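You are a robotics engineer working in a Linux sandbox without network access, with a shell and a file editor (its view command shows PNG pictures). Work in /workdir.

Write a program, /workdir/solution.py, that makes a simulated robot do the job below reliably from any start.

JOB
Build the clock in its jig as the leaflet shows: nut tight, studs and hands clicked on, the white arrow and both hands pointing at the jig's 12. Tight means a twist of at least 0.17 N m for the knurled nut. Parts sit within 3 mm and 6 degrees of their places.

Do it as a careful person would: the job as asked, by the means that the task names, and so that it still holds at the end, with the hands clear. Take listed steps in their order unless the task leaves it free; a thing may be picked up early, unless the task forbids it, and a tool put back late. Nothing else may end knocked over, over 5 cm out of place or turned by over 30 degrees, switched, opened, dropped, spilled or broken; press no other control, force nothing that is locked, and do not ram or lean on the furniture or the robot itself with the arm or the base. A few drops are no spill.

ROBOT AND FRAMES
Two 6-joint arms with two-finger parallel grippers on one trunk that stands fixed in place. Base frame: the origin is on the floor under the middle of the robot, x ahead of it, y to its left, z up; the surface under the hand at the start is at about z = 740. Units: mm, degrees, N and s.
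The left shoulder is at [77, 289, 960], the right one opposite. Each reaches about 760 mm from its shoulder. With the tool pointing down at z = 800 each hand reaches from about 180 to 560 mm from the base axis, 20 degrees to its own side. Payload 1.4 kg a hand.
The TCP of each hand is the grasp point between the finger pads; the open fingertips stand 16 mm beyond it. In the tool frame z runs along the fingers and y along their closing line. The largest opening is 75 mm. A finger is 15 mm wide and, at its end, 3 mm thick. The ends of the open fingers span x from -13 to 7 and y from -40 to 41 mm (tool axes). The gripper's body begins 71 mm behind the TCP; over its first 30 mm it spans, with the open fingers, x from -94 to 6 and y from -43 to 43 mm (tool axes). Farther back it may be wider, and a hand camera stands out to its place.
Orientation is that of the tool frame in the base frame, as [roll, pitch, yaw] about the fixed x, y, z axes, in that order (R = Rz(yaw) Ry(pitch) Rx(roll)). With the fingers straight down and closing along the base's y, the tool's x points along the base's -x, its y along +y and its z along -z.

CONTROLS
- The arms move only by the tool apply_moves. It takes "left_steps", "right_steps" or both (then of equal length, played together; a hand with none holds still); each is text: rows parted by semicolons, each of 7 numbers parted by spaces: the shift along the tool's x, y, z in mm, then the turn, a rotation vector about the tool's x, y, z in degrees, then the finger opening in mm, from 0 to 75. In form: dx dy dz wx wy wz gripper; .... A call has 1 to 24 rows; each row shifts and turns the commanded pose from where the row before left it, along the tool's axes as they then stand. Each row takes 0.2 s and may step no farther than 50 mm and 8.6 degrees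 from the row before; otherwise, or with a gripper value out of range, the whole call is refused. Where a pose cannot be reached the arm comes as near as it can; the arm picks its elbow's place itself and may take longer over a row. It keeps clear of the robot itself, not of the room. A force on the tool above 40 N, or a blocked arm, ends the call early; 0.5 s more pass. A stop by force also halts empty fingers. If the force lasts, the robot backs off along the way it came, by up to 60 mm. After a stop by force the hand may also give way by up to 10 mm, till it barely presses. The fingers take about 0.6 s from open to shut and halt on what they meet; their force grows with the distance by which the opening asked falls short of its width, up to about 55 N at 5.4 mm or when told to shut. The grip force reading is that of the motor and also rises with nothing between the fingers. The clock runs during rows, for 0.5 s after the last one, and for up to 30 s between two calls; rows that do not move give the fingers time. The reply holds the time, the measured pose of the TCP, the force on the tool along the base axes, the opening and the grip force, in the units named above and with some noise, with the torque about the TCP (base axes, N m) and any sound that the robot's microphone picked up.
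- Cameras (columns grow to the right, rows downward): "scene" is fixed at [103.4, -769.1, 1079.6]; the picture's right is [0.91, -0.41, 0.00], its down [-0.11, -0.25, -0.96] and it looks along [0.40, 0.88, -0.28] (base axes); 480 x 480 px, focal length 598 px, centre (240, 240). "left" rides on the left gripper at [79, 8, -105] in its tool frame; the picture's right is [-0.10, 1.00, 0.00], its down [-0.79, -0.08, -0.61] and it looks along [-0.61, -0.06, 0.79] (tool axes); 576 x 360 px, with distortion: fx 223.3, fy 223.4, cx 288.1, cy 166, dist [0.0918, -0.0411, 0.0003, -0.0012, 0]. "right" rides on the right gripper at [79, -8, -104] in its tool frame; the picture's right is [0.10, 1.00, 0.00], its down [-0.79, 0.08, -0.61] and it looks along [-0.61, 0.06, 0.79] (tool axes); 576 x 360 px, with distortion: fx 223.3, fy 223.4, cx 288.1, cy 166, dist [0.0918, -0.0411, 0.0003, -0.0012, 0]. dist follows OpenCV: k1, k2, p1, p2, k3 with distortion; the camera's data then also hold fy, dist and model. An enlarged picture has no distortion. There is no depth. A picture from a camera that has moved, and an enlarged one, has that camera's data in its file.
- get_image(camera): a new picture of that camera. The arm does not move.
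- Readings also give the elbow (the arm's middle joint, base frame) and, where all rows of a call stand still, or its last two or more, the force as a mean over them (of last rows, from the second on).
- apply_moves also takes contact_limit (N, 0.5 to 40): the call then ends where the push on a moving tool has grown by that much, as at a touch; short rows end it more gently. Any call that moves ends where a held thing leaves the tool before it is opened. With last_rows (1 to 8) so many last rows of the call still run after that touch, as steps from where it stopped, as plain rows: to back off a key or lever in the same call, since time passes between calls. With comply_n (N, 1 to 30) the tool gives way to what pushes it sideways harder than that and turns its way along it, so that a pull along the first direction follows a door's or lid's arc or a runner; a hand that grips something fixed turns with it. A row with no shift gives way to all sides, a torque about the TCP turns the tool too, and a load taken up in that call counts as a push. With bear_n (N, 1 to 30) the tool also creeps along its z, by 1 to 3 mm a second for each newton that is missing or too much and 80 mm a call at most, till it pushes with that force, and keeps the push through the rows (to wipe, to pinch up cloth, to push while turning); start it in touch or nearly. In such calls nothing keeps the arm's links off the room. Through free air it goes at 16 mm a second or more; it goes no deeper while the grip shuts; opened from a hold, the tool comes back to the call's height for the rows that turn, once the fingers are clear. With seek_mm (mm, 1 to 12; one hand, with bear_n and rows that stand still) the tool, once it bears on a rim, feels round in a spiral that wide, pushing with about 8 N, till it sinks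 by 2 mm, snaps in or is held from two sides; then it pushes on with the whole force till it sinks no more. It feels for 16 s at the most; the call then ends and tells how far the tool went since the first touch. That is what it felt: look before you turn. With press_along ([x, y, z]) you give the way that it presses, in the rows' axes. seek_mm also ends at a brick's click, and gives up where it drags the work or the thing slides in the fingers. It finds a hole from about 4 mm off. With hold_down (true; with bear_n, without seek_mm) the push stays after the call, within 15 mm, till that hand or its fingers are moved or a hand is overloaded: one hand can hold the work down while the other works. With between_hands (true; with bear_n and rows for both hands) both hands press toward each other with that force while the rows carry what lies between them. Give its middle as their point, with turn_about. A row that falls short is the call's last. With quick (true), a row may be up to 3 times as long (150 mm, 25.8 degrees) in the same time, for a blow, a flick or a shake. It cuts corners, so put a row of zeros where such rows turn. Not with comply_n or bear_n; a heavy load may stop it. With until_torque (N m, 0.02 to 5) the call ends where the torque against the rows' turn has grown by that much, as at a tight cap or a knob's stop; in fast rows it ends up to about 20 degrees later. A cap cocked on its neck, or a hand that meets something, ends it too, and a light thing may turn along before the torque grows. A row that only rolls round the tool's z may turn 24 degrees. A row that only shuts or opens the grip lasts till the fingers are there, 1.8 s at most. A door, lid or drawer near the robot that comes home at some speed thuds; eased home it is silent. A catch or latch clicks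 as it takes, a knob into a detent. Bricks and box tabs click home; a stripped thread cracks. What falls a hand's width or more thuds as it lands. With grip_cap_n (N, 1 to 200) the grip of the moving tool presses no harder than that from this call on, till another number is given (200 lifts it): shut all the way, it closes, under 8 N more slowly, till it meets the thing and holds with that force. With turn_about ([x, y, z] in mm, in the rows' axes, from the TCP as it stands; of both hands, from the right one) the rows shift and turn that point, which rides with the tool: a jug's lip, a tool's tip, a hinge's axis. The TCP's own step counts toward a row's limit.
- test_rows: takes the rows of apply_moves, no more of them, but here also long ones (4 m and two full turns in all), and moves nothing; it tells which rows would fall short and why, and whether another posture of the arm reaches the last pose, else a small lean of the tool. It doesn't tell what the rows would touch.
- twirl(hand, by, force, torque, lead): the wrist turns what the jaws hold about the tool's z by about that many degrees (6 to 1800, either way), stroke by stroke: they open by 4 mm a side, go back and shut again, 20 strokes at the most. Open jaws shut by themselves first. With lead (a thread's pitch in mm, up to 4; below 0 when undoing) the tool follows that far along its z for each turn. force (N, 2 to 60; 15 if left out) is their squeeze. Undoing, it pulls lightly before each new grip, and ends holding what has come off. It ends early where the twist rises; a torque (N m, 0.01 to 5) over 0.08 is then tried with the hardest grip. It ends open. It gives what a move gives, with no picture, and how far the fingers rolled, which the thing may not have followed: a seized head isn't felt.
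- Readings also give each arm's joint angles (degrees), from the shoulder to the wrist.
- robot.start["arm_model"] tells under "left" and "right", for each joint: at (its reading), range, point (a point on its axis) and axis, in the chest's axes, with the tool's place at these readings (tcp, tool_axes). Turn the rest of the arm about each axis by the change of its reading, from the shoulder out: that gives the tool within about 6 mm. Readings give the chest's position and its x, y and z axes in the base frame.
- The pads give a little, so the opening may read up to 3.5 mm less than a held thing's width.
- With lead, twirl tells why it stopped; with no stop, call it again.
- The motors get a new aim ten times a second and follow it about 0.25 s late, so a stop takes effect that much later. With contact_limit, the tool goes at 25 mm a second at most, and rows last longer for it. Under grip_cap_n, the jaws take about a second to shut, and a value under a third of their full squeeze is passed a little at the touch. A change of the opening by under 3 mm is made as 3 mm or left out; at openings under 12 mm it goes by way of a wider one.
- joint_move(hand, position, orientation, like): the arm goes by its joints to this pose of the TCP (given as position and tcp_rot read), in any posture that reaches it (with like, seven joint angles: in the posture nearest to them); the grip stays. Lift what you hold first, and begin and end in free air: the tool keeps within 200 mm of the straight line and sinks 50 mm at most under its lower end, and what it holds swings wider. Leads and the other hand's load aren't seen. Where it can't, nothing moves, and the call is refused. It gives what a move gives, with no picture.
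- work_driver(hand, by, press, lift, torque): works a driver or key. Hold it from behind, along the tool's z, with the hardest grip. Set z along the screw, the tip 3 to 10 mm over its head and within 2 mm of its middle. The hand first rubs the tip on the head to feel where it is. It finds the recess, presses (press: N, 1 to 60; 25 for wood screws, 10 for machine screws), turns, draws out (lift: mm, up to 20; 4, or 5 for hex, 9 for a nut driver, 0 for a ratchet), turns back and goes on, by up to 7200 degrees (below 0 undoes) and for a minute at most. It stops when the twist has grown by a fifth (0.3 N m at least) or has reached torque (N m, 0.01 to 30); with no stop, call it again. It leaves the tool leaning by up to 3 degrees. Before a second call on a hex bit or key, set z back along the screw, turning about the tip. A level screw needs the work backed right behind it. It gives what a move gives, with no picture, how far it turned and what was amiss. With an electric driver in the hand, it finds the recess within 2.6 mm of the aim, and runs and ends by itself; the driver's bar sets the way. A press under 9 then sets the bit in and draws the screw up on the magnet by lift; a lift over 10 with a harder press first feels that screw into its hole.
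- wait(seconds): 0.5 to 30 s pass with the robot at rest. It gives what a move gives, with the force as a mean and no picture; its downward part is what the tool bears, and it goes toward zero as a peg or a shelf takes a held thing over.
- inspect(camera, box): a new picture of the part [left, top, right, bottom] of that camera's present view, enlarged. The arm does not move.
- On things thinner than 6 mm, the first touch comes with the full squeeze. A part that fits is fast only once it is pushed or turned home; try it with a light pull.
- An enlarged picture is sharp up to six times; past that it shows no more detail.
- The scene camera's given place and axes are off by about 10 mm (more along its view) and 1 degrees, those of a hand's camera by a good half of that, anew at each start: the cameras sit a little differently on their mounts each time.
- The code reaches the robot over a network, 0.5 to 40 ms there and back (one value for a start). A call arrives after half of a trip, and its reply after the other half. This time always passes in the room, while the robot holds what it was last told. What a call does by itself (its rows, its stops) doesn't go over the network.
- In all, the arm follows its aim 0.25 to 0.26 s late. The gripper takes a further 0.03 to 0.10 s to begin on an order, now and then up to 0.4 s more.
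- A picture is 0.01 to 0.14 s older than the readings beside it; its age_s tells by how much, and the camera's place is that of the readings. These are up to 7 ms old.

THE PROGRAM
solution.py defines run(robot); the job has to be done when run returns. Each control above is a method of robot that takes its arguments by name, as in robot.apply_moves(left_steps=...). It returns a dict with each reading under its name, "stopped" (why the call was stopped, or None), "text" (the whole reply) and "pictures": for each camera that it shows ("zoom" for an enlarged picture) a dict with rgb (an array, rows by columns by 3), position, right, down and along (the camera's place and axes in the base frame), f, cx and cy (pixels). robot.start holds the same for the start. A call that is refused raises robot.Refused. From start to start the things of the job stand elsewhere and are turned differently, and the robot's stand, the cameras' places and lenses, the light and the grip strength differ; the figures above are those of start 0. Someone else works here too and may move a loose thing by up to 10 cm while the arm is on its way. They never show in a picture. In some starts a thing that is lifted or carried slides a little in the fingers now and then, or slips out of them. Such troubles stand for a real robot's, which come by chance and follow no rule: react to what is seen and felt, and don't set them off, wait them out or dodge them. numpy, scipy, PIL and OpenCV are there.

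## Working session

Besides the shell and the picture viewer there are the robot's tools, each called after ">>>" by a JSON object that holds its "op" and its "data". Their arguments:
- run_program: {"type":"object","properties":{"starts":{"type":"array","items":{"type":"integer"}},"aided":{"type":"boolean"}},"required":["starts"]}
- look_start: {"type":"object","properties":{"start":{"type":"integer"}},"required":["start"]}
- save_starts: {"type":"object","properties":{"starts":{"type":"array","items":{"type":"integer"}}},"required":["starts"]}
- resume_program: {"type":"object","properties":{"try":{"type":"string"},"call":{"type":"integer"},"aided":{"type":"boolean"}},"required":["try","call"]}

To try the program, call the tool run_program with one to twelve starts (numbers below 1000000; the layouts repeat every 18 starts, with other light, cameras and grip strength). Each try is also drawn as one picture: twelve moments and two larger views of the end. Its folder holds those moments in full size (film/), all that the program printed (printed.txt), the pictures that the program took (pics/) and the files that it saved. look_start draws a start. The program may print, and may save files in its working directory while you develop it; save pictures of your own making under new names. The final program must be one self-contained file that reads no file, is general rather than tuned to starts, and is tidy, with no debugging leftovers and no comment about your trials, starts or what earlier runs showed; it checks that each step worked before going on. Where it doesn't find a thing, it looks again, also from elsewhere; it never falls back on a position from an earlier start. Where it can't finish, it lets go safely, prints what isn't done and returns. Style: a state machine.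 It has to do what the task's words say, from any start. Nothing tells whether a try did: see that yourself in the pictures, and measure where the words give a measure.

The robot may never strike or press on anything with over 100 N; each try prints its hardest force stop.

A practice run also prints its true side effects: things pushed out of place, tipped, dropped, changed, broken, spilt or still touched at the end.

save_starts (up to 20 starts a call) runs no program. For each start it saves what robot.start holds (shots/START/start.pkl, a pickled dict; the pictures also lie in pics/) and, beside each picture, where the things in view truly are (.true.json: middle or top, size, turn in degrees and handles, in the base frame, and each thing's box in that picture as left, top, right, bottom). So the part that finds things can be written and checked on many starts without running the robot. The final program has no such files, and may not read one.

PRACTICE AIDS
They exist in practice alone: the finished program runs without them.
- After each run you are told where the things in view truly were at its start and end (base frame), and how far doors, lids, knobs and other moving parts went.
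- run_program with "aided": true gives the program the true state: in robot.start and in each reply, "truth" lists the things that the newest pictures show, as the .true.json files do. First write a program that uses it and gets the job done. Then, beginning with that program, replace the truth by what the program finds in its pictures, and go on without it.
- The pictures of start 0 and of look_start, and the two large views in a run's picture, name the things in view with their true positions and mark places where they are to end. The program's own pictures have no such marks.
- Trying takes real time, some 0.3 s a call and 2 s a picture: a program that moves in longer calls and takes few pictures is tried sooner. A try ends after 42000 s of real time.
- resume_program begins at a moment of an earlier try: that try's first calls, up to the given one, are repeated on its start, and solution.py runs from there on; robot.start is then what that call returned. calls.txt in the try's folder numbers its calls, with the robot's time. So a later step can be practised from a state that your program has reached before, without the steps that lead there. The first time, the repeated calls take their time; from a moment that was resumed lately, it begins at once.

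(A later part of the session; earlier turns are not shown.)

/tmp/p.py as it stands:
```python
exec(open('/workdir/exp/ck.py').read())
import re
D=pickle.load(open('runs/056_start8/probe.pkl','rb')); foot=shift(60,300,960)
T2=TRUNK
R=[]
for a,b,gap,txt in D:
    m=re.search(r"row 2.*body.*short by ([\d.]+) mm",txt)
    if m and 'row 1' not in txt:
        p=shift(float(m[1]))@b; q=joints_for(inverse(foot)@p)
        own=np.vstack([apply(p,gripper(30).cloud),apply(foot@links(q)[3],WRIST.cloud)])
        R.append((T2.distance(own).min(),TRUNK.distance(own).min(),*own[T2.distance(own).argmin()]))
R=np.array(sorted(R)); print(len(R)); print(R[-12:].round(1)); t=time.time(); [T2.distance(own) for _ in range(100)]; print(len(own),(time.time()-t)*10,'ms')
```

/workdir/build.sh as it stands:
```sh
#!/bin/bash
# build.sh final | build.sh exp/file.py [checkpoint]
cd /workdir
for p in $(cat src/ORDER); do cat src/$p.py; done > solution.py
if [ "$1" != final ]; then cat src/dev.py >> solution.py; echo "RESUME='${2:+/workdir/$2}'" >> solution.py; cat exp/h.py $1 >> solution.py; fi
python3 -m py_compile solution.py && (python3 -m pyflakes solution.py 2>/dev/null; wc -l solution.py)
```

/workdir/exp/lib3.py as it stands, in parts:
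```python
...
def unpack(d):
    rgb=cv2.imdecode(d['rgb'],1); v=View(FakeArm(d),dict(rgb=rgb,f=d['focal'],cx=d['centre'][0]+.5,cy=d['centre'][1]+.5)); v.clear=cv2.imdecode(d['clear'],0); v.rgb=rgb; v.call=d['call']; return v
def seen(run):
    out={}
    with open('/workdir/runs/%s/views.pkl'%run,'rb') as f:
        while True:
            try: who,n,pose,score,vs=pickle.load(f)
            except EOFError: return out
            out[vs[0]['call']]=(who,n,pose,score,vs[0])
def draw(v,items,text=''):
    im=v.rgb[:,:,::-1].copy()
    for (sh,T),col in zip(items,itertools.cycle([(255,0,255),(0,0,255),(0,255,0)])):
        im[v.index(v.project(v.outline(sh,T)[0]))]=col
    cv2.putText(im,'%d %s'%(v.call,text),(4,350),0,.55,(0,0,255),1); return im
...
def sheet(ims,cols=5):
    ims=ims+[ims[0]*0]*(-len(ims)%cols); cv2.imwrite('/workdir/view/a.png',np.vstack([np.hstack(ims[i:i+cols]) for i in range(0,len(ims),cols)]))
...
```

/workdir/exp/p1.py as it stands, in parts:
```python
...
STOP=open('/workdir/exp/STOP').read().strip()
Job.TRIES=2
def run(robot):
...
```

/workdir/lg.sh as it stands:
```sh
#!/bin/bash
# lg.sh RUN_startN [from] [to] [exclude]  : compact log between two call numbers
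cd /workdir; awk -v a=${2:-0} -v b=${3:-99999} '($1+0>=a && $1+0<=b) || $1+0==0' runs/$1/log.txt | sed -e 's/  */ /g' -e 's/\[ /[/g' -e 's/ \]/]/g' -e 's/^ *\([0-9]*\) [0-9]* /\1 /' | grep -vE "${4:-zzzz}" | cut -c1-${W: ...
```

```bash
cd /workdir && ./lg.sh 063_start2 515 545 "stir" | cut -c1-170 | head -32;  ./lg.sh 063_start2 1110 1136 "stir" | cut -c1-170 | head -30; ./lg.sh 063_start16 350 420 "stir" | cut -c1-150 | grep -A22 "STATE FACE"
```

```text
0 == checkpoint STATE SURVEY real 0 cpu 1
515 plan nut [424.9 103.9 741.] y-150 l0 l@[425. 104. 741.] h-30 t30 > l@[613. 182. 796.] h-11 t30 face
522 recognise nut True 0.71/0.60/1.00 [423.1 105. 741.] y-150 l0.2
522 plan nut [423.1 105. 741.] y-150 l0 l@[423. 105. 741.] h-30 t30 > l@[613. 182. 796.] h-11 t30 face
522 LEG nut l0 l@[423. 105. 741.] h-30 t30 > l@[613. 182. 796.] h-11 t30 face
523 opening 36 l [389.4 135.8 869.5] F [-0.2 0.26 0.04] gap 35.0
526 reach l [0.1 0.6 -2.6] F [0.1 -0.3 -0.4] gap 35.0
527 see look NUT 0.04/1.00 [425.1 102.7 741.5] yaw -150.1 lean 0.2
527 PRINT Trying again: the nut has moved.
529 opening 36 l [419.8 107.2 780.2] F [0.34 -0.32 -0.2] gap 35.0
530 plan nut [423.1 105. 741.] y-150 l0 l@[423. 105. 741.] h20 t30 > l@[613. 182. 796.] h-11 t30 face
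533 recognise nut False 0.03/0.04/1.00 [441.3 103.5 750.7] y-118 l90.0
536 recognise nut False 0.03/0.04/1.00 [408.5 91.8 750.7] y78 l90.0
0 == checkpoint STATE SURVEY real 0 cpu 1
1110 reach l [0.9 0.9 -0.3] F [-0.3 0.2 0.7] gap 10.4
1111 LOWER 1.0 l [-0.7 0.7 -1.] F [0.5 1.8 2.] gap 10.4
1113 opening 26 l [467.8 339.3 768.] F [1.03 0.13 1.27] gap 26.3
1114 plan hour stud [469.5 345.7 754.2] y-90 l90 l@[469. 346. 754.] h90 t50 > l@[571. 108. 788.] h-129 t-40 face
1117 recognise hour stud True 0.73/0.65/1.00 [467.2 346.7 754.4] y91 l90.0
1117 plan hour stud [467.2 346.7 754.4] y-90 l90 l@[467. 347. 754.] h90 t50 > l@[571. 108. 788.] h-129 t-40 face
1117 LEG hour stud l90 l@[467. 347. 754.] h90 t50 > l@[571. 108. 788.] h-129 t-40 face
1118 opening 26 l [462.5 333.7 884.5] F [-0.46 -0.1 -0.1] gap 25.8
1121 reach l [-0.9 0.6 -1.] F [-2.4 -0.3 0.7] gap 25.8
1122 see look HOUR_STUD 0.68/1.00 [466.9 346.7 755.8] yaw 130.9 lean 90.1
1123 reach l [-1. -0.1 0.4] F [-1.1 1. 0.3] gap 25.8
1124 see look HOUR_STUD 0.69/1.00 [467.2 346.6 755.9] yaw 165.5 lean 90.0
1125 LOWER 3.4 l [465.4 329.9 765.9] F [-2.1 0.1 2.5] gap 25.8
1126 opening 0 l [465.8 330.4 765.8] F [-0.71 0.14 2.82] gap 0.0
1126 PRINT Trying again: the fingers missed the hour stud.
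1128 opening 26 l [466.1 330.6 766.1] F [-0.88 0.1 0.35] gap 26.0
1129 plan hour stud [467.2 346.6 755.9] y-90 l90 l@[467. 347. 756.] h90 t10 > l@[470. 345. 755.] h-0 t10 > l@[470. 345. 755.] h-0 t50 > l@[571. 108. 788.] h-129 t-40 face
1132 recognise hour stud False 0.03/0.04/1.00 [467.1 346.7 755.9] y91 l90.0
1135 recognise hour stud False 0.03/0.04/1.00 [467.2 346.7 755.9] y91 l90.0
382 == checkpoint STATE FACE real 362 cpu 48
385 see view_face FACE 0.91/0.99 [459.1 420.7 779.4] yaw 5.9 lean 0.1
386 see view_face FACE 0.92/0.66 [458.8 420.6 779.5] yaw 35.9 lean 0.1
392 see refit JIG 0.71/0.86 [476.2 72.6 739.] yaw -89.5 lean 0.4
393 see transfer MOVEMENT 0.64/0.89 [476. 73.3 761.] yaw -89.6 lean 0.4
397 reach l [-0.4 -0.3 -0.5] F [-0.6 -0.5 -0.6] gap 27.4
398 see refit FACE 0.85/0.70 [461. 419.8 778.7] yaw 36.0 lean 0.1
399 reach l [-0.7 -1.5 -1.3] F [-0.5 -1. -1.1] gap 27.4
402 opening 0 l [386.1 439. 809.4] F [0.11 0.31 5.76] gap 6.6
406 reach l [-1.7 1.2 -8.3] F [0.5 0.3 -2.5] gap 5.8
407 see watch FACE 0.92/0.85 [475.5 75.2 834.2] yaw -9.3 lean 14.0
409 reach l [-0.7 0.1 -1.8] F [-1. -0.2 -2.1] gap 5.8
410 see watch FACE 0.92/0.85 [475.7 74. 823.2] yaw -9.8 lean 12.5
411 settle thread [0 0 0] l [-0.7 -0.1 0.7] F [-0.2 -1.1 -3.] gap 5.8
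412 see watch FACE 0.91/0.84 [475.2 72.6 803.] yaw -10.3 lean 12.0
413 settle thread [0 0 -1] l [1. -0.8 4.] F [-0.1 -0.7 0.3] gap 5.8
414 see watch FACE 0.91/0.84 [476.9 71.8 800.1] yaw -10.8 lean 11.0
417 opening 14 l [436.8 143.3 820.1] F [0.29 -0.2 -1.56] gap 14.0
 File "solution.py", line 2396, in run
 try: Dev.job.run()
 ~~~~~~~~~~~^^
 File "solution.py", line 2104, in run
 getattr(self, self.state.name.lower())()
```

```bash
cd /workdir && sed -i 's/^Job.TRIES=2/Job.TRIES=3/' exp/p1.py && ./build.sh exp/p1.py; df -h /workdir | tail -1; du -sh runs
```

```text
2399 solution.py
/dev/vda        252G   14G   68G  17% /
12G	runs
```

>>> {"op": "run_program", "data": {"starts": [52,36,39,40,41,42,43,44]}}

```text
start 52: the program ran to its end; ended at 1960 s after 1922 calls; force stops 0; side effects: none; picture: runs/064_start52/film.png
truly, at the start (base frame, mm): clock jig middle [471.0, 57.0, 764.0], turned 180.0 degrees; clock movement middle [358.0, -423.0, 768.0], turned -74.0 degrees; rubber gasket middle [403.0, -310.0, 759.0], turned -90.0 degrees; poured clock face middle [456.0, 415.0, 782.0], turned -55.0 degrees; brass washer middle [338.0, -310.0, 758.0], turned -90.0 degrees; knurled nut middle [573.0, -209.0, 754.0], turned 103.0 degrees; quarter stud middle [306.0, -41.0, 748.0], turned -27.0 degrees; hour stud middle [365.0, -166.0, 759.0], turned -90.0 degrees; hour stud middle [409.0, -210.0, 759.0], turned -90.0 degrees; quarter stud middle [264.0, -233.0, 748.0], turned -67.0 degrees; hour stud middle [434.0, -91.0, 755.0], turned 141.0 degrees; hour stud middle [278.0, -122.0, 746.0], turned 166.0 degrees; quarter stud middle [365.0, -210.0, 759.0], turned -90.0 degrees; hour stud middle [409.0, -254.0, 759.0], turned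 -90.0 degrees; hour stud middle [316.0, 116.0, 746.0], turned -145.0 degrees; quarter stud middle [409.0, -166.0, 759.0], turned -90.0 degrees
truly, at the end (base frame, mm): clock jig middle [471.0, 57.0, 764.0], turned -180.0 degrees; clock movement middle [471.0, 59.0, 790.0], turned -180.0 degrees; rubber gasket middle [471.0, 67.0, 780.0], turned -75.0 degrees; poured clock face middle [471.0, 68.0, 785.0], turned 179.0 degrees; brass washer middle [470.0, 67.0, 789.0], turned 17.0 degrees; knurled nut middle [471.0, 67.0, 795.0], turned 124.0 degrees; quarter stud middle [139.0, -109.0, 54.0], turned 18.0 degrees; hour stud middle [365.0, -166.0, 759.0], turned -90.0 degrees; hour stud middle [409.0, -210.0, 759.0], turned -90.0 degrees; quarter stud middle [387.0, 69.0, 790.0], turned -129.0 degrees; hour stud middle [433.0, -90.0, 755.0], turned 135.0 degrees; hour stud middle [278.0, -122.0, 746.0], turned 166.0 degrees; quarter stud middle [470.0, -16.0, 790.0], turned -70.0 degrees; hour stud middle [409.0, -254.0, 759.0], turned -90.0 degrees; hour stud middle [316.0, 116.0, 746.0], turned -145.0 degrees; quarter stud middle [555.0, 67.0, 790.0], turned -64.0 degrees

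start 36: the program ran to its end; ended at 2765 s after 1632 calls; force stops 0; side effects: none; picture: runs/064_start36/film.png
truly, at the start (base frame, mm): clock jig middle [518.0, 140.0, 764.0], turned -90.0 degrees; clock movement middle [444.0, -337.0, 772.0], turned 74.0 degrees; rubber gasket middle [413.0, -263.0, 759.0], turned -90.0 degrees; poured clock face middle [497.0, 480.0, 782.0], turned -72.0 degrees; brass washer middle [348.0, -262.0, 758.0], turned -90.0 degrees; knurled nut middle [593.0, -168.0, 754.0], turned 44.0 degrees; quarter stud middle [289.0, -68.0, 748.0], turned 93.0 degrees; hour stud middle [377.0, -119.0, 759.0], turned -90.0 degrees; hour stud middle [420.0, -163.0, 759.0], turned -90.0 degrees; quarter stud middle [273.0, -215.0, 748.0], turned -90.0 degrees; hour stud middle [405.0, 12.0, 746.0], turned -23.0 degrees; hour stud middle [281.0, -110.0, 746.0], turned -115.0 degrees; quarter stud middle [376.0, -163.0, 759.0], turned -90.0 degrees; hour stud middle [457.0, -185.0, 755.0], turned -107.0 degrees; hour stud middle [398.0, -35.0, 748.0], turned 133.0 degrees; quarter stud middle [453.0, -126.0, 757.0], turned -123.0 degrees
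truly, at the end (base frame, mm): clock jig middle [517.0, 140.0, 764.0], turned -90.0 degrees; clock movement middle [515.0, 141.0, 790.0], turned -90.0 degrees; rubber gasket middle [507.0, 141.0, 780.0], turned -22.0 degrees; poured clock face middle [507.0, 141.0, 785.0], turned -90.0 degrees; brass washer middle [507.0, 141.0, 789.0], turned -84.0 degrees; knurled nut middle [507.0, 141.0, 795.0], turned 96.0 degrees; quarter stud middle [423.0, 141.0, 790.0], turned -82.0 degrees; hour stud middle [435.0, 99.0, 790.0], turned -62.0 degrees; hour stud middle [465.0, 68.0, 790.0], turned -66.0 degrees; quarter stud middle [591.0, 141.0, 790.0], turned -156.0 degrees; hour stud middle [465.0, 213.0, 790.0], turned 60.0 degrees; hour stud middle [580.0, 183.0, 790.0], turned -125.0 degrees; quarter stud middle [507.0, 57.0, 790.0], turned -69.0 degrees; hour stud middle [580.0, 99.0, 790.0], turned 91.0 degrees; hour stud middle [549.0, 68.0, 790.0], turned 93.0 degrees; quarter stud middle [507.0, 225.0, 790.0], turned -85.0 degrees

start 39: the program ran to its end; ended at 2591 s after 1585 calls; force stops 0; side effects: none; picture: runs/064_start39/film.png
truly, at the start (base frame, mm): clock jig middle [502.0, 118.0, 764.0], turned 83.0 degrees; clock movement middle [532.0, -77.0, 775.0], turned -104.0 degrees; rubber gasket middle [403.0, -310.0, 759.0], turned -90.0 degrees; poured clock face middle [452.0, 440.0, 782.0], turned -78.0 degrees; brass washer middle [338.0, -310.0, 758.0], turned -90.0 degrees; knurled nut middle [558.0, -238.0, 754.0], turned 44.0 degrees; quarter stud middle [267.0, -135.0, 748.0], turned 123.0 degrees; hour stud middle [365.0, -166.0, 759.0], turned -90.0 degrees; hour stud middle [462.0, -220.0, 755.0],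 turned 136.0 degrees; quarter stud middle [263.0, -262.0, 748.0], turned 178.0 degrees; hour stud middle [399.0, -19.0, 746.0], turned -95.0 degrees; hour stud middle [321.0, -166.0, 759.0], turned -90.0 degrees; quarter stud middle [365.0, -210.0, 759.0], turned -90.0 degrees; hour stud middle [438.0, -264.0, 755.0], turned 23.0 degrees; hour stud middle [330.0, 42.0, 746.0], turned -173.0 degrees; quarter stud middle [435.0, -161.0, 757.0], turned -175.0 degrees
truly, at the end (base frame, mm): clock jig middle [502.0, 118.0, 764.0], turned 82.0 degrees; clock movement middle [503.0, 119.0, 790.0], turned 83.0 degrees; rubber gasket middle [512.0, 117.0, 780.0], turned -39.0 degrees; poured clock face middle [512.0, 117.0, 785.0], turned 83.0 degrees; brass washer middle [511.0, 118.0, 789.0], turned -49.0 degrees; knurled nut middle [511.0, 118.0, 795.0], turned 85.0 degrees; quarter stud middle [523.0, 201.0, 790.0], turned 178.0 degrees; hour stud middle [461.0, 51.0, 790.0], turned -68.0 degrees; hour stud middle [545.0, 40.0, 790.0], turned -109.0 degrees; quarter stud middle [501.0, 34.0, 790.0], turned 110.0 degrees; hour stud middle [480.0, 195.0, 790.0], turned 164.0 degrees; hour stud middle [563.0, 184.0, 790.0], turned -37.0 degrees; quarter stud middle [595.0, 107.0, 790.0], turned -168.0 degrees; hour stud middle [579.0, 67.0, 790.0], turned -151.0 degrees; hour stud middle [445.0, 168.0, 790.0], turned 58.0 degrees; quarter stud middle [429.0, 128.0, 790.0], turned -140.0 degrees

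start 40: the program ran to its end; ended at 692 s after 923 calls; force stops 0; side effects: none; picture: runs/064_start40/film.png
truly, at the start (base frame, mm): clock jig middle [416.0, 202.0, 764.0], turned 103.0 degrees; clock movement middle [423.0, -307.0, 768.0], turned 62.0 degrees; rubber gasket middle [353.0, -210.0, 759.0], turned -90.0 degrees; poured clock face middle [411.0, 512.0, 782.0], turned -64.0 degrees; brass washer middle [288.0, -210.0, 758.0], turned -90.0 degrees; knurled nut middle [471.0, -123.0, 754.0], turned 25.0 degrees; quarter stud middle [260.0, 39.0, 748.0], turned 84.0 degrees; hour stud middle [315.0, -66.0, 759.0], turned -90.0 degrees; hour stud middle [401.0, -136.0, 755.0], turned 83.0 degrees; quarter stud middle [271.0, -154.0, 759.0], turned -90.0 degrees; hour stud middle [361.0, 41.0, 746.0], turned -86.0 degrees; hour stud middle [224.0, -24.0, 746.0], turned 43.0 degrees; quarter stud middle [315.0, -110.0, 759.0], turned -90.0 degrees; hour stud middle [359.0, -154.0, 759.0], turned -90.0 degrees; hour stud middle [314.0, 10.0, 755.0], turned 50.0 degrees; quarter stud middle [390.0, -82.0, 757.0], turned 50.0 degrees
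truly, at the end (base frame, mm): clock jig middle [326.0, 190.0, 764.0], turned 103.0 degrees; clock movement middle [328.0, 190.0, 790.0], turned 103.0 degrees; rubber gasket middle [335.0, 192.0, 780.0], turned -49.0 degrees; poured clock face middle [411.0, 512.0, 782.0], turned -64.0 degrees; brass washer middle [288.0, -210.0, 758.0], turned -90.0 degrees; knurled nut middle [471.0, -123.0, 754.0], turned 25.0 degrees; quarter stud middle [260.0, 39.0, 748.0], turned 84.0 degrees; hour stud middle [315.0, -66.0, 759.0], turned -90.0 degrees; hour stud middle [401.0, -136.0, 755.0], turned 83.0 degrees; quarter stud middle [271.0, -154.0, 759.0], turned -90.0 degrees; hour stud middle [361.0, 41.0, 746.0], turned -86.0 degrees; hour stud middle [224.0, -24.0, 746.0], turned 43.0 degrees; quarter stud middle [315.0, -110.0, 759.0], turned -90.0 degrees; hour stud middle [359.0, -154.0, 759.0], turned -90.0 degrees; hour stud middle [314.0, 10.0, 755.0], turned 50.0 degrees; quarter stud middle [390.0, -82.0, 757.0], turned 50.0 degrees

start 41: the program ran to its end; ended at 712 s after 625 calls; force stops 0; side effects: none; picture: runs/064_start41/film.png
truly, at the start (base frame, mm): clock jig middle [618.0, 190.0, 764.0], turned -90.0 degrees; clock movement middle [542.0, -349.0, 768.0], turned 165.0 degrees; rubber gasket middle [503.0, -210.0, 759.0], turned -90.0 degrees; poured clock face middle [544.0, 514.0, 782.0], turned -55.0 degrees; brass washer middle [438.0, -210.0, 758.0], turned -90.0 degrees; knurled nut middle [621.0, -121.0, 754.0], turned -31.0 degrees; quarter stud middle [370.0, -28.0, 748.0], turned -65.0 degrees; hour stud middle [465.0, -66.0, 759.0], turned -90.0 degrees; hour stud middle [544.0, -122.0, 755.0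], turned -175.0 degrees; quarter stud middle [378.0, -169.0, 748.0], turned 176.0 degrees; hour stud middle [446.0, 109.0, 746.0], turned -171.0 degrees; hour stud middle [362.0, -66.0, 746.0], turned -92.0 degrees; quarter stud middle [465.0, -110.0, 759.0], turned -90.0 degrees; hour stud middle [509.0, -154.0, 759.0], turned -90.0 degrees; hour stud middle [482.0, 52.0, 746.0], turned -68.0 degrees; quarter stud middle [509.0, -66.0, 759.0], turned -90.0 degrees
truly, at the end (base frame, mm): clock jig middle [618.0, 190.0, 764.0], turned -90.0 degrees; clock movement middle [615.0, 191.0, 790.0], turned -90.0 degrees; rubber gasket middle [608.0, 191.0, 780.0], turned 22.0 degrees; poured clock face middle [607.0, 192.0, 785.0], turned -87.0 degrees; brass washer middle [438.0, -210.0, 758.0], turned -90.0 degrees; knurled nut middle [621.0, -121.0, 754.0], turned -31.0 degrees; quarter stud middle [370.0, -28.0, 748.0], turned -65.0 degrees; hour stud middle [465.0, -66.0, 759.0], turned -90.0 degrees; hour stud middle [544.0, -122.0, 755.0], turned -175.0 degrees; quarter stud middle [378.0, -169.0, 748.0], turned 176.0 degrees; hour stud middle [446.0, 109.0, 746.0], turned -171.0 degrees; hour stud middle [362.0, -66.0, 746.0], turned -92.0 degrees; quarter stud middle [465.0, -110.0, 759.0], turned -90.0 degrees; hour stud middle [509.0, -154.0, 759.0], turned -90.0 degrees; hour stud middle [482.0, 52.0, 746.0], turned -68.0 degrees; quarter stud middle [509.0, -66.0, 759.0], turned -90.0 degrees

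start 42: the program ran to its end; ended at 1002 s after 1363 calls; force stops 0; side effects: none; picture: runs/064_start42/film.png
truly, at the start (base frame, mm): clock jig middle [544.0, 144.0, 764.0], turned -92.0 degrees; clock movement middle [594.0, -334.0, 768.0], turned 103.0 degrees; rubber gasket middle [415.0, -212.0, 759.0], turned -89.0 degrees; poured clock face middle [437.0, 550.0, 782.0], turned -55.0 degrees; brass washer middle [350.0, -213.0, 758.0], turned -89.0 degrees; knurled nut middle [515.0, -126.0, 754.0], turned 57.0 degrees; quarter stud middle [294.0, 81.0, 748.0], turned 30.0 degrees; hour stud middle [375.0, -69.0, 759.0], turned -89.0 degrees; hour stud middle [420.0, -112.0, 759.0], turned -89.0 degrees; quarter stud middle [333.0, -157.0, 759.0], turned -89.0 degrees; hour stud middle [468.0, -35.0, 755.0], turned 56.0 degrees; hour stud middle [276.0, -53.0, 746.0], turned 41.0 degrees; quarter stud middle [376.0, -113.0, 759.0], turned -89.0 degrees; hour stud middle [421.0, -156.0, 759.0], turned -89.0 degrees; hour stud middle [375.0, -25.0, 759.0], turned -89.0 degrees; quarter stud middle [419.0, -68.0, 759.0], turned -89.0 degrees
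truly, at the end (base frame, mm): clock jig middle [544.0, 144.0, 764.0], turned -92.0 degrees; clock movement middle [542.0, 143.0, 790.0], turned -92.0 degrees; rubber gasket middle [546.0, 139.0, 791.0], turned -48.0 degrees; poured clock face middle [437.0, 550.0, 782.0], turned -55.0 degrees; brass washer middle [350.0, -213.0, 758.0], turned -89.0 degrees; knurled nut middle [515.0, -126.0, 754.0], turned 57.0 degrees; quarter stud middle [294.0, 81.0, 748.0], turned 30.0 degrees; hour stud middle [375.0, -69.0, 759.0], turned -89.0 degrees; hour stud middle [420.0, -112.0, 759.0], turned -89.0 degrees; quarter stud middle [333.0, -157.0, 759.0], turned -89.0 degrees; hour stud middle [468.0, -35.0, 755.0], turned 56.0 degrees; hour stud middle [276.0, -53.0, 746.0], turned 41.0 degrees; quarter stud middle [376.0, -113.0, 759.0], turned -89.0 degrees; hour stud middle [421.0, -156.0, 759.0], turned -89.0 degrees; hour stud middle [375.0, -25.0, 759.0], turned -89.0 degrees; quarter stud middle [419.0, -68.0, 759.0], turned -89.0 degrees

start 43: the program ran to its end; ended at 330 s after 232 calls; force stops 0; side effects: none; picture: runs/064_start43/film.png
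truly, at the start (base frame, mm): clock jig middle [568.0, 190.0, 764.0], turned -90.0 degrees; clock movement middle [621.0, -38.0, 777.0], turned 65.0 degrees; rubber gasket middle [453.0, -210.0, 759.0], turned -90.0 degrees; poured clock face middle [545.0, 525.0, 782.0], turned -59.0 degrees; brass washer middle [388.0, -210.0, 758.0], turned -90.0 degrees; knurled nut middle [603.0, -110.0, 754.0], turned -90.0 degrees; quarter stud middle [350.0, 29.0, 748.0], turned -1.0 degrees; hour stud middle [415.0, -66.0, 759.0], turned -90.0 degrees; hour stud middle [459.0, -110.0, 759.0], turned -90.0 degrees; quarter stud middle [371.0, -154.0, 759.0], turned -90.0 degrees; hour stud middle [482.0, 61.0, 746.0], turned -86.0 degrees; hour stud middle [324.0, -65.0, 746.0], turned -111.0 degrees; quarter stud middle [415.0, -110.0, 759.0], turned -90.0 degrees; hour stud middle [459.0, -154.0, 759.0], turned -90.0 degrees; hour stud middle [365.0, 69.0, 746.0], turned 138.0 degrees; quarter stud middle [459.0, -66.0, 759.0], turned -90.0 degrees
truly, at the end (base frame, mm): clock jig middle [514.0, 261.0, 764.0], turned -84.0 degrees; clock movement middle [621.0, -38.0, 777.0], turned 65.0 degrees; rubber gasket middle [453.0, -210.0, 759.0], turned -90.0 degrees; poured clock face middle [545.0, 525.0, 782.0], turned -59.0 degrees; brass washer middle [388.0, -210.0, 758.0], turned -90.0 degrees; knurled nut middle [603.0, -110.0, 754.0], turned -90.0 degrees; quarter stud middle [350.0, 29.0, 748.0], turned -1.0 degrees; hour stud middle [415.0, -66.0, 759.0], turned -90.0 degrees; hour stud middle [459.0, -110.0, 759.0], turned -90.0 degrees; quarter stud middle [371.0, -154.0, 759.0], turned -90.0 degrees; hour stud middle [324.0, -65.0, 746.0], turned -111.0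 degrees; quarter stud middle [415.0, -110.0, 759.0], turned -90.0 degrees; hour stud middle [459.0, -154.0, 759.0], turned -90.0 degrees; hour stud middle [365.0, 69.0, 746.0], turned 138.0 degrees; quarter stud middle [459.0, -66.0, 759.0], turned -90.0 degrees; hour stud middle [329.0, -104.0, 746.0], turned -130.0 degrees

start 44: the program ran to its end; ended at 2153 s after 1354 calls; force stops 0; side effects: none; picture: runs/064_start44/film.png
truly, at the start (base frame, mm): clock jig middle [432.0, 262.0, 764.0], turned -8.0 degrees; clock movement middle [488.0, 43.0, 777.0], turned -161.0 degrees; rubber gasket middle [360.0, -147.0, 759.0], turned -91.0 degrees; poured clock face middle [429.0, 560.0, 782.0], turned -71.0 degrees; brass washer middle [295.0, -145.0, 758.0], turned -91.0 degrees; knurled nut middle [512.0, -50.0, 754.0], turned -91.0 degrees; quarter stud middle [255.0, 89.0, 748.0], turned -144.0 degrees; hour stud middle [325.0, -2.0, 759.0], turned -91.0 degrees; hour stud middle [368.0, -47.0, 759.0], turned -91.0 degrees; quarter stud middle [222.0, -91.0, 748.0], turned 146.0 degrees; hour stud middle [429.0, 94.0, 748.0], turned 95.0 degrees; hour stud middle [209.0, 41.0, 746.0], turned 78.0 degrees; quarter stud middle [324.0, -46.0, 759.0], turned -91.0 degrees; hour stud middle [383.0, -119.0, 755.0], turned -178.0 degrees; hour stud middle [325.0, 42.0, 759.0], turned -91.0 degrees; quarter stud middle [412.0, -31.0, 757.0], turned -42.0 degrees
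truly, at the end (base frame, mm): clock jig middle [432.0, 262.0, 764.0], turned -8.0 degrees; clock movement middle [431.0, 261.0, 790.0], turned -8.0 degrees; rubber gasket middle [430.0, 253.0, 780.0], turned -62.0 degrees; poured clock face middle [431.0, 253.0, 785.0], turned -7.0 degrees; brass washer middle [430.0, 253.0, 789.0], turned 49.0 degrees; knurled nut middle [430.0, 253.0, 795.0], turned -76.0 degrees; quarter stud middle [514.0, 242.0, 790.0], turned -84.0 degrees; hour stud middle [364.0, 304.0, 790.0], turned -39.0 degrees; hour stud middle [399.0, 330.0, 790.0], turned -40.0 degrees; quarter stud middle [348.0, 263.0, 790.0], turned -142.0 degrees; hour stud middle [353.0, 220.0, 790.0], turned 153.0 degrees; hour stud middle [498.0, 201.0, 790.0], turned -44.0 degrees; quarter stud middle [442.0, 336.0, 790.0], turned -39.0 degrees; hour stud middle [509.0, 285.0, 790.0], turned 50.0 degrees; hour stud middle [482.0, 319.0, 790.0], turned -48.0 degrees; quarter stud middle [420.0, 169.0, 790.0], turned -23.0 degrees
```

```bash
cd /workdir; grep -E "PRINT|END|Traceback" runs/064_start*/log.txt | cut -c10-150 | sed 's/.log.txt//'
```

```text
start36: 304   250 PRINT Trying again: the movement is not between the fingers.
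start36:1632  2765 PRINT The clock is built.
start36:1632  2765 END real 3246 cpu 136
start39: 316   290 PRINT Trying again: the left arm was stopped: stopped in row 15 (left hand): the held thing left the tool; the com
start39: 775  1208 PRINT Trying again: the right arm was stopped: stopped in row 5 (right hand): the held thing left the tool; the co
start39:1585  2591 PRINT The clock is built.
start39:1585  2591 END real 2810 cpu 148
start40: 272   233 PRINT Trying again: the jig is not where it was.
start40: 279   248 PRINT MOVEMENT: the jig is not where it was.
start40: 597   509 PRINT FACE: no grasp brings the face to the jig.
start40: 769   600 PRINT FACE: no grasp brings the face to the jig.
start40: 915   682 PRINT FACE: no grasp brings the face to the jig.
start40: 923   692 PRINT Not done: the face is not on the shaft; the arrow does not point at the jig's 12; the washer is not on the s
start40: 923   692 END real 1090 cpu 128
start41: 358   282 PRINT Trying again: the movement has moved.
start41: 538   592 PRINT ARROW: the arrow of the face is not to be seen.
start41: 577   645 PRINT ARROW: the arrow of the face is not to be seen.
start41: 616   698 PRINT ARROW: the arrow of the face is not to be seen.
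start41: 625   712 PRINT Not done: the arrow does not point at the jig's 12; the washer is not on the shaft; the nut is not on the th
start41: 625   712 END real 936 cpu 69
start42: 538   575 PRINT GASKET: no loose gasket is to be seen.
start42: 919   778 PRINT GASKET: no loose gasket is to be seen.
start42:1355   990 PRINT GASKET: no loose gasket is to be seen.
start42:1363  1002 PRINT Not done: the gasket is not on the shaft; the face is not on the shaft; the arrow does not point at the jig'
start42:1363  1002 END real 1388 cpu 168
start43:  70   101 PRINT SURVEY: the right camera does not make out its fingers.
start43: 147   211 PRINT SURVEY: the right camera does not make out its fingers.
start43: 224   320 PRINT SURVEY: the right camera does not make out its fingers.
start43: 232   330 PRINT Not done: the table is not surveyed; the parts are not found; the movement is not in its nest; the gasket is
start43: 232   330 END real 305 cpu 19
start44: 983  1562 PRINT Trying again: the hour stud has moved.
start44:1276  2080 PRINT Trying again: the minute hand has moved.
start44:1354  2153 PRINT The clock is built.
start44:1354  2153 END real 2532 cpu 118
start52: 765  1026 PRINT Trying again: the quarter stud has moved.
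start52: 933  1315 PRINT Trying again: the right arm was stopped: stopped in row 11 (right hand): the held thing left the tool; the c
start52:1158  1466 PRINT QUARTER_STUDS: no loose quarter stud is to be seen.
start52:1549  1714 PRINT QUARTER_STUDS: no loose quarter stud is to be seen.
start52:1914  1944 PRINT QUARTER_STUDS: no loose quarter stud is to be seen.
start52:1922  1960 PRINT Not done: not all quarter studs are clicked on; not all hour studs are clicked on; the hour hand is not clic
start52:1922  1960 END real 2627 cpu 326
```

```bash
cd /workdir && grep "sight_fingers" runs/064_start*/log.txt | cut -c10-110; cat exp/r2.py; cat src/vision.py
```

```text
start36/log.txt:   7     9    see sight_fingers OPEN_FINGERS 0.73/0.61 [326.6 336.8 901.2] yaw -179.7
start36/log.txt:  66   102    see sight_fingers OPEN_FINGERS 0.79/0.53 [ 320.  -333.1  909.4] yaw 179
start39/log.txt:   7     8    see sight_fingers OPEN_FINGERS 0.82/0.50 [318.1 331.5 903.7] yaw -179.8
start39/log.txt:  67   102    see sight_fingers OPEN_FINGERS 0.72/0.68 [ 334.4 -327.3  892.8] yaw 179
start40/log.txt:   7     9    see sight_fingers OPEN_FINGERS 0.80/0.54 [320.7 330.  900.7] yaw -179.8
start40/log.txt:  66    99    see sight_fingers OPEN_FINGERS 0.78/0.57 [ 329.5 -332.   904.8] yaw 179
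start41/log.txt:   7     9    see sight_fingers OPEN_FINGERS 0.78/0.59 [335.3 326.4 893.9] yaw -179.3
start41/log.txt:  63    89    see sight_fingers OPEN_FINGERS 0.76/0.65 [ 336.4 -329.2  893.3] yaw 178
start42/log.txt:   7     9    see sight_fingers OPEN_FINGERS 0.71/0.67 [336.3 328.6 886.3] yaw -179.6
start42/log.txt:  65    97    see sight_fingers OPEN_FINGERS 0.77/0.58 [ 326.3 -336.6  905.1] yaw 179
start43/log.txt:   7     9    see sight_fingers OPEN_FINGERS 0.82/0.54 [327.3 332.2 900.9] yaw -179.8
start43/log.txt:  64    94    see sight_fingers OPEN_FINGERS 0.54/0.83 [ 321.2 -327.8  891.5] yaw 179
start43/log.txt:  67    97    see sight_fingers OPEN_FINGERS 0.58/0.83 [ 371.5 -146.3  886.8] yaw -17
start43/log.txt:  70   101    see sight_fingers OPEN_FINGERS 0.59/0.82 [ 291.6 -423.8  885.6] yaw -17
start43/log.txt:  83   116    see sight_fingers OPEN_FINGERS 0.71/0.64 [330.3 328.4 900. ] yaw -179.4
start43/log.txt: 141   204    see sight_fingers OPEN_FINGERS 0.55/0.83 [ 322.6 -326.9  891.4] yaw 179
start43/log.txt: 144   207    see sight_fingers OPEN_FINGERS 0.59/0.82 [ 372.5 -146.3  887.3] yaw -17
start43/log.txt: 147   211    see sight_fingers OPEN_FINGERS 0.59/0.82 [ 290.  -425.8  883.2] yaw -17
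start43/log.txt: 160   226    see sight_fingers OPEN_FINGERS 0.72/0.64 [330.2 329.9 901.9] yaw -179.4
start43/log.txt: 218   313    see sight_fingers OPEN_FINGERS 0.56/0.83 [ 321.7 -325.7  891.2] yaw 179
start43/log.txt: 221   316    see sight_fingers OPEN_FINGERS 0.59/0.82 [ 373.1 -147.8  886.8] yaw -17
start43/log.txt: 224   320    see sight_fingers OPEN_FINGERS 0.60/0.82 [ 289.4 -425.7  884.7] yaw -17
start44/log.txt:   7    10    see sight_fingers OPEN_FINGERS 0.89/0.46 [322.2 331.6 909.9] yaw -179.8
start44/log.txt:  66    99    see sight_fingers OPEN_FINGERS 0.89/0.48 [ 324.  -328.5  912. ] yaw 179
start52/log.txt:   7     9    see sight_fingers OPEN_FINGERS 0.73/0.60 [321.4 329.2 897.1] yaw -179.4
start52/log.txt:  65    97    see sight_fingers OPEN_FINGERS 0.71/0.64 [ 327.1 -333.4  899.4] yaw 179
exec(open('/workdir/exp/lib3.py').read())
S=seen(sys.argv[1]); ims=[]
for c in map(int,sys.argv[3:]):
    c=min((k for k in S if S[k][1] not in('FACE','TRAY','JIG','?')),key=lambda k:abs(k-c+.1)); who,n,pose,score,d=S[c]; v=unpack(d); sh=globals()[n]
    ims.append(crop(v,sh,pose,'%s %.2f %s'%(who[:4],score,v.tint(apply(pose,sh.solids[0].corners)).round())))
sheet(ims,int(sys.argv[2]))


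# ---------------------------------------------------------------- pictures

def camera_pose(picture):
    pose = shift(*picture['position'])
    axes = np.c_[picture['right'], picture['down'], picture['along']]
    pose[:3, :3] = Rotation.from_matrix(axes).as_matrix()
    return pose


class View:
    """An enlarged picture of a hand camera, with the place that it was taken from."""

    BINS = 8

    def __init__(self, arm, picture):
        self.arm, self.joints = arm, arm.joints
        self.eye, self.tool = arm.camera(), arm.pose()
        self.focal, self.centre = picture['f'], np.array([picture['cx'], picture['cy']]) - 0.5
        lab = cv2.cvtColor(picture['rgb'].astype(np.float32) / 255, cv2.COLOR_RGB2Lab)
        self.lab = cv2.GaussianBlur(lab, (0, 0), 0.9)
        self.size = np.array(lab.shape[1::-1])
        steps = self.lab[::4, 2::4] - self.lab[::4, :-2:4]
        self.grain = 1.0 + 1.5 * np.median(np.linalg.norm(steps, axis=2))
        self.clear = np.pad(np.ones(self.size[::-1] - 6, np.uint8), 3)
        self.screens = []       # solids, each with its pose, that may stand in front of what is sought

    def cover(self, shape, pose, margin):
        """Marks the pixels that this shape hides."""
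        for solid in shape.solids:
            corners = apply(pose, solid.corners)
            if self.depth(corners).min() > 15:
                cv2.fillConvexPoly(self.clear, self.hull(corners), 0)
                cv2.polylines(self.clear, [self.hull(corners)], True, 0, 2 * round(margin) + 1)

    def hull(self, points):
        return cv2.convexHull(self.project(points).round().astype(np.int32))

    def tint(self, points):
        """The middling colour between these points."""
        inside = cv2.fillConvexPoly(np.zeros_like(self.clear), self.hull(points), 1) & self.clear
        return np.median(self.lab[inside > 0], axis=0) if inside.any() else np.zeros(3)

    def depth(self, points):
        return (points - at(self.eye)) @ self.eye[:3, 2]

    def scale(self, point):
        """Pixels for each mm at this point."""
        return self.focal / max(self.depth(point), 10)

    def project(self, points):
        local = (points - at(self.eye)) @ self.eye[:3, :3]
        return local[..., :2] / np.maximum(local[..., 2:], 1) * self.focal + self.centre

    def ground(self, pixels, height):
        """Where the rays of these pixels meet the level plane at this height."""
        flat = (np.asarray(pixels, float) - self.centre) / self.focal
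        rays = flat @ self.eye[:3, :2].T + self.eye[:3, 2]
        return at(self.eye) + rays * (height - self.eye[2, 3]) / np.minimum(rays[..., 2:], -1e-3)

    def index(self, pixels):
        whole = np.clip(np.round(pixels), 0, self.size - 1).astype(int)
        return whole[..., 1], whole[..., 0]

    def shows(self, points):
        return self.clear[self.index(self.project(points))] > 0

    def contour(self, points, along):
        """The pixels of these edge points, the edges' normals in the picture, and their pixels for each mm."""
        pixels = self.project(points)
        runs = self.project(points + along) - pixels
        lengths = np.hypot(runs[..., 0], runs[..., 1]) + 1e-9
        return pixels, runs[..., ::-1] * [1, -1] / lengths[..., None], lengths

    def outline(self, shape, pose):
        points, along = shape.outline(apply(inverse(pose), at(self.eye)))
        points, along = apply(pose, points), along @ pose[:3, :3].T
        for solid, place in self.screens:
            shows = ~solid.hides(apply(inverse(place), points), apply(inverse(place), at(self.eye)), 0.6)
            points, along = points[shows], along[shows]
        return points, along

    def nearest_edges(self, pixels, normals, reach):
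        """How far along each normal the likeliest edge lies, and how plain it is (0 to 1)."""
        offsets = np.arange(-round(reach) - 1, round(reach) + 1.1, 0.5)
        spots = (pixels[:, None] + offsets[:, None] * normals[:, None]).astype(np.float32)
        colours = cv2.remap(self.lab, spots[..., 0], spots[..., 1], cv2.INTER_CUBIC,
                            borderMode=cv2.BORDER_REPLICATE)
        slope = np.linalg.norm(colours[:, 2:] - colours[:, :-2], axis=2)
        before, here, after, offsets = slope[:, :-2], slope[:, 1:-1], slope[:, 2:], offsets[2:-2]
        peaks = (here >= before) & (here > after) & (self.clear[self.index(spots[:, 2:-2])] > 0)
        merit = peaks * here / (here + 2 * self.grain) * np.exp(-(offsets / reach) ** 2)
        best = np.arange(len(pixels)), merit.argmax(axis=1)
        before, here, after = before[best], here[best], after[best]
        fine = 0.25 * np.clip((before - after) / (before - 2 * here + after - 1e-9), -1, 1)
        return offsets[best[1]] + fine, peaks[best] * here ** 2 / (here ** 2 + self.grain ** 2)

    def edge_maps(self, slack):
        """For each direction of the normal: how plain an edge lies within slack pixels."""
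        dx, dy = (cv2.Sobel(self.lab, -1, *order, scale=1 / 8) for order in ((1, 0), (0, 1)))
        xx, xy, yy = (np.einsum('ijk,ijk->ij', a, b) for a, b in ((dx, dx), (dx, dy), (dy, dy)))
        power = xx + yy + 1e-6
        plain = self.clear * power / (power + np.float32(1.5 * self.grain) ** 2)
        width = 2 * round(slack) + 1
        maps = []
        for angle in np.arange(self.BINS, dtype=np.float32) * np.pi / self.BINS:
            c, s = np.cos(angle), np.sin(angle)
            share = (c * c * xx + 2 * c * s * xy + s * s * yy) / power
            spread = cv2.dilate(plain * np.maximum(4 * share - 3, 0), np.ones((width, width)))
            maps.append(cv2.blur(spread, (width, width)))
        return np.where(self.clear > 0, maps, 0.3)

    def blobs(self, colour, radius):
        """The pixels of spots of about this radius that are nearer to the colour than their ground."""
        shrink = 6 / radius
        like = -np.linalg.norm((self.lab - np.float32(colour)) * np.float32([0.8, 1.3, 1.3]), axis=2)
        like = cv2.resize(like, None, fx=shrink, fy=shrink, interpolation=cv2.INTER_AREA)
        odd = cv2.morphologyEx(like, cv2.MORPH_TOPHAT, cv2.getStructuringElement(cv2.MORPH_ELLIPSE, (19, 19)))
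        odd = cv2.GaussianBlur(cv2.morphologyEx(odd, cv2.MORPH_OPEN, np.ones((3, 3))), (0, 0), 3)
        peaks = (odd >= cv2.dilate(odd, np.ones((9, 9)))) & (odd > 3.5)
        pixels = (np.argwhere(peaks)[np.argsort(-odd[peaks]), ::-1] + 0.5) / shrink
        return pixels[self.clear[self.index(pixels)] > 0]

    def facing(self, pose, mark, period, screen=None):
        """Turns the pose by whole periods till the mark lies on white print; also tells how clearly."""
        middle = mark.mean(axis=0)
        edge = np.vstack(np.linspace(mark, np.roll(mark, 1, axis=0), 20)) - middle
        inside = middle + np.vstack([share * edge for share in (0.25, 0.5, 0.75)])
        poses, contrasts = [pose @ rz(yaw) for yaw in range(0, 360, period)], []
        for turned in poses:
            light, ground = (self.lab[self.index(self.project(apply(turned, spots)))][:, 0]
                             for spots in (inside, middle + edge + 4 * unit(edge)))
            shows = self.shows(apply(turned, inside))
            if screen:
                shows &= ~screen.hides(inside, apply(inverse(turned), at(self.eye)))
            contrasts.append(np.percentile(light[shows], 75) - np.median(ground) if shows.mean() > 0.3 else 0)
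        return poses[np.argmax(contrasts)], np.ptp(np.sort(contrasts)[-2:])


# score: how much of the outline lies on edges; weakest: the same for its worst sides; evidence: the
# length of outline that speaks for the pose, less that against it; seen: how much is in the picture.
Match = collections.namedtuple('Match', 'pose score weakest evidence seen information')
GLARE = 0.25                # a thing may look this much bigger or smaller without being nearer or farther


def scan(view, shape, guesses, radius, step, keep, slide):
    """Slides each guessed pose over a disc; returns the few that lie best on the picture's edges."""
    line = np.arange(-round(radius / step), round(radius / step) + 1) * step
    shifts = np.array([(x, y) for x in line for y in line if np.hypot(x, y) <= radius + step / 2])
    shifts = shifts @ slide[:3, :2].T
    maps = view.edge_maps(0.6 * step * view.scale(at(guesses[0])))
    found = []
    for pose in guesses:
        points, along = view.outline(shape, pose)
        if not len(points):
            continue
        some = np.linspace(0, len(points) - 1, min(len(points), 45 + round(shape.radius / 3))).astype(int)
        pixels, normals, _ = view.contour(points[some] + shifts[:, None], along[some])
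        bins = np.round(np.arctan2(normals[..., 1], normals[..., 0]) * view.BINS / np.pi).astype(int)
        scores = maps[(bins % view.BINS, *view.index(pixels))].mean(axis=1)
        for _ in range(keep):
            best = scores.argmax()
            found.append((scores[best], shift(*shifts[best]) @ pose))
            scores = scores * (np.linalg.norm(shifts - shifts[best], axis=1) > 2.5 * step)
    return [pose for _, pose in sorted(found, key=lambda entry: -entry[0])[:keep]]


def fit(view, shape, guess, spread, reaches=(10, 7, 5, 3, 2, 2), belief=None):
    """Draws the shape's outline onto the edges in the view, beginning at the guess.

    spread: how far the shape may lie from the guess, or else from the belief and along its axes.
    """
    frame = shift(*at(guess)) if belief is None else belief
    step = np.r_[apply(inverse(frame), at(guess)), 0, 0, 0]
    seat = inverse(frame @ from_step(step)) @ guess
    glare = np.r_[(at(guess) - at(view.eye)) @ frame[:3, :3], 0, 0, 0] * GLARE / shape.radius
    prior = np.linalg.inv(np.diag(np.square(spread)) + np.outer(glare, glare))
    outline, along = view.outline(shape, guess)
    whole = len(shape.outline(apply(inverse(guess), at(view.eye)))[0]) if view.screens else len(outline)
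    coarse = max(1, view.scale(at(guess)) / 5)
    for reach in coarse * np.array(reaches):
        pose = frame @ from_step(step) @ seat
        moved = pose @ inverse(guess)
        shown = view.shows(apply(moved, outline))
        if not shown.any():
            return Match(pose, 0, 0, 0, 0, np.zeros((6, 6)))
        points = apply(moved, outline[shown])
        pixels, normals, lengths = view.contour(points, along[shown] @ moved[:3, :3].T)
        offsets, plain = view.nearest_edges(pixels, normals, reach)
        inward = -((pixels - view.centre) * normals).sum(axis=1)
        rates = np.c_[view.focal * normals, inward] @ view.eye[:3, :3].T / view.depth(points)[:, None]
        turns = np.radians(np.cross(points - at(pose), rates))
        rates = np.c_[rates @ frame[:3, :3], turns @ frame[:3, :3]]
        weights = plain / (1 + (2.5 * offsets / reach) ** 2) ** 2 / (reach / coarse) ** 2
        information = rates.T @ (rates * weights[:, None])
        step += np.linalg.solve(information + prior, rates.T @ (offsets * weights) - prior @ step)
    lengths = lengths / view.scale(at(guess))
    support = lengths * plain * np.exp(-(offsets / (1.5 * coarse)) ** 2)
    washed_out = view.lab[view.index(pixels)][:, 0] > 97
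    lengths = np.where(washed_out, 0.5 * (lengths + support), lengths)
    sides = (bearing((pixels - pixels.mean(axis=0)).T) % 360 // 45).astype(int) % 8
    shares = (np.bincount(sides, support, 8) + 0.25) / (np.bincount(sides, lengths, 8) + 0.5)
    pose = frame @ from_step(np.square(spread) * (prior @ step)) @ seat
    return Match(pose, support.sum() / (lengths.sum() + 3), np.sort(shares)[:3].mean(),
                 support.sum() - 0.3 * lengths.sum(), shown.sum() / whole, information)


def best_of(matches):
    return max(matches, key=lambda match: match.score * min(1.0, 0.4 + match.seen))


def locate(view, shape, guesses, radius, spread, keep=3, slide=SAME, belief=None):
    """The best fit of the shape within that radius of any guess, in the x-y plane of slide."""
    starts = scan(view, shape, guesses, radius, max(0.7, radius / 22, shape.radius / 45), keep, slide)
    return best_of(fit(view, shape, start, spread, belief=belief) for start in starts + guesses[:1])
```

```bash
cd /workdir && cat > exp/w3.py <<'EOF'
exec(open('/workdir/exp/lib3.py').read())
ims=[]
for a in sys.argv[2:]:
    run,c=a.split(':'); S=seen(run); who,n,pose,score,d=S[int(c)]; v=unpack(d); ims.append(draw(v,[(globals()[n],pose)],'%s %.2f'%(run,score)))
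sheet(ims,int(sys.argv[1]))
EOF
./lg.sh 064_start41 470 540 "stir" | cut -c1-120 | grep -v "settle\|reach" | tail -24; python3 exp/w3.py 2 064_start43:64 064_start43:70 064_start43:7 064_start41:538; grep -n "OPEN_FINGERS" -B16 src/models.py | cut -c1-170
```

```text
495 see watch FACE 0.90/0.88 [603.9 194. 820.6] yaw 3.3 lean 6.8
498 see watch FACE 0.90/0.88 [600.6 194.6 824.7] yaw 4.5 lean 8.5
500 see watch FACE 0.89/0.89 [600.9 193.1 803.8] yaw 4.1 lean 8.2
502 see watch FACE 0.89/0.90 [600.5 193.3 797.5] yaw 3.6 lean 7.9
504 opening 14 l [541. 254.9 811.1] F [0. -0.39 -1.4] gap 13.7
512 see view_face FACE 0.57/0.97 [598. 192.7 781.8] yaw 3.2 lean 0.3
513 see view_face FACE 0.84/0.75 [595.1 192.6 783.2] yaw 3.3 lean 0.2
516 see view_face FACE 0.65/0.98 [598.9 192.4 780.9] yaw 3.3 lean 0.9
517 see view_face FACE 0.83/0.79 [595.9 192.1 783.7] yaw -176.7 lean 0.2
518 see refit JIG 0.60/0.40 [599.2 191.8 738.6] yaw 0.2 lean 0.5
518 INJIG [-3.3 0.3 3.1 0. -0.6 -176.9]
518 == checkpoint STATE ARROW real 798 cpu 62
521 see view_face FACE 0.71/0.98 [596.8 194.3 783.6] yaw -176.6 lean 0.4
522 see view_face FACE 0.85/0.74 [596.6 194.2 784.2] yaw 3.5 lean 0.2
525 see view_face FACE 0.79/0.97 [595.8 192.1 784.2] yaw -176.7 lean 0.3
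526 see view_face FACE 0.83/0.82 [595.8 192.3 784.] yaw -176.7 lean 0.2
529 see view_face FACE 0.80/0.99 [596.2 195.6 783.6] yaw -176.5 lean 0.3
530 see view_face FACE 0.86/0.77 [596.2 195.3 783.5] yaw 3.5 lean 0.2
533 see view_face FACE 0.81/0.98 [596.5 191.7 784.] yaw -176.8 lean 0.3
534 see view_face FACE 0.86/0.81 [596.6 191.8 784.1] yaw 3.2 lean 0.2
537 see view_face FACE 0.75/0.97 [595. 194.4 783.] yaw -176.6 lean 0.4
538 see view_face FACE 0.86/0.81 [595.1 195.3 782.8] yaw 3.5 lean 0.2
538 PRINT ARROW: the arrow of the face is not to be seen.
540 opening 75 l [528. 296.9 950.5] F [-0.96 0.07 -0.45] gap 74.9
73-GASKET, WASHER, NUT = ring(14, 4.35, 4), ring(12, 4.3, 2), ring(10.7, 4.3, 10)
74-QUARTER_STUD = stud((7.95, 0), (7.92, 8.9), (7.6, 9.7), (7.1, 10))
75-HOUR_STUD = stud((6, 0), (5.97, 9), (5.75, 9.7))
76-HOUR_HAND, MINUTE_HAND = clock_hand(2.95, 50, 6.5), clock_hand(1.8, 72.5, 4.5)
77-
78-TRUNK = Shape([block(-150, 160, -440, 440, 800, 864)]
79-              + [cylinder(61.5, 864, 1025, 60, 300 * b, 16) for b in BOTH], spacing=100)
80-
81-# A finger's sections in the tool frame: z, least x, and the inner and outer side from its pad.
82-FINGER = [(16, -4, 0, 2.9), (4.6, -13.7, 0, 4.9), (-11.5, -29.5, 0.9, 7.7), (-32, -58, 0.5, 16.2),
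83-          (-46, -95, 1, 27), (-71, -95, 1, 30)]
84-HOUSING = [block(-94, 6, -43, 43, -101, -71), cylinder(34, -200, -101, -44, corners=12),
85-           block(72, 110, -26, 26, -132, -98)]
86-WRIST = Shape([block(-90, 30, -30, 30, 43, 105), block(-32, 32, -45, 45, -32, 43)], spacing=15)
87-TIP = np.array([(7, 0, 16), (-4, 0, 16)], float)
88-OPEN = 75.0
89:OPEN_FINGERS = Shape([], [np.array([(7, side * (OPEN / 2 + outer), z) for z, _, _, outer in FINGER[3::-1]]
```

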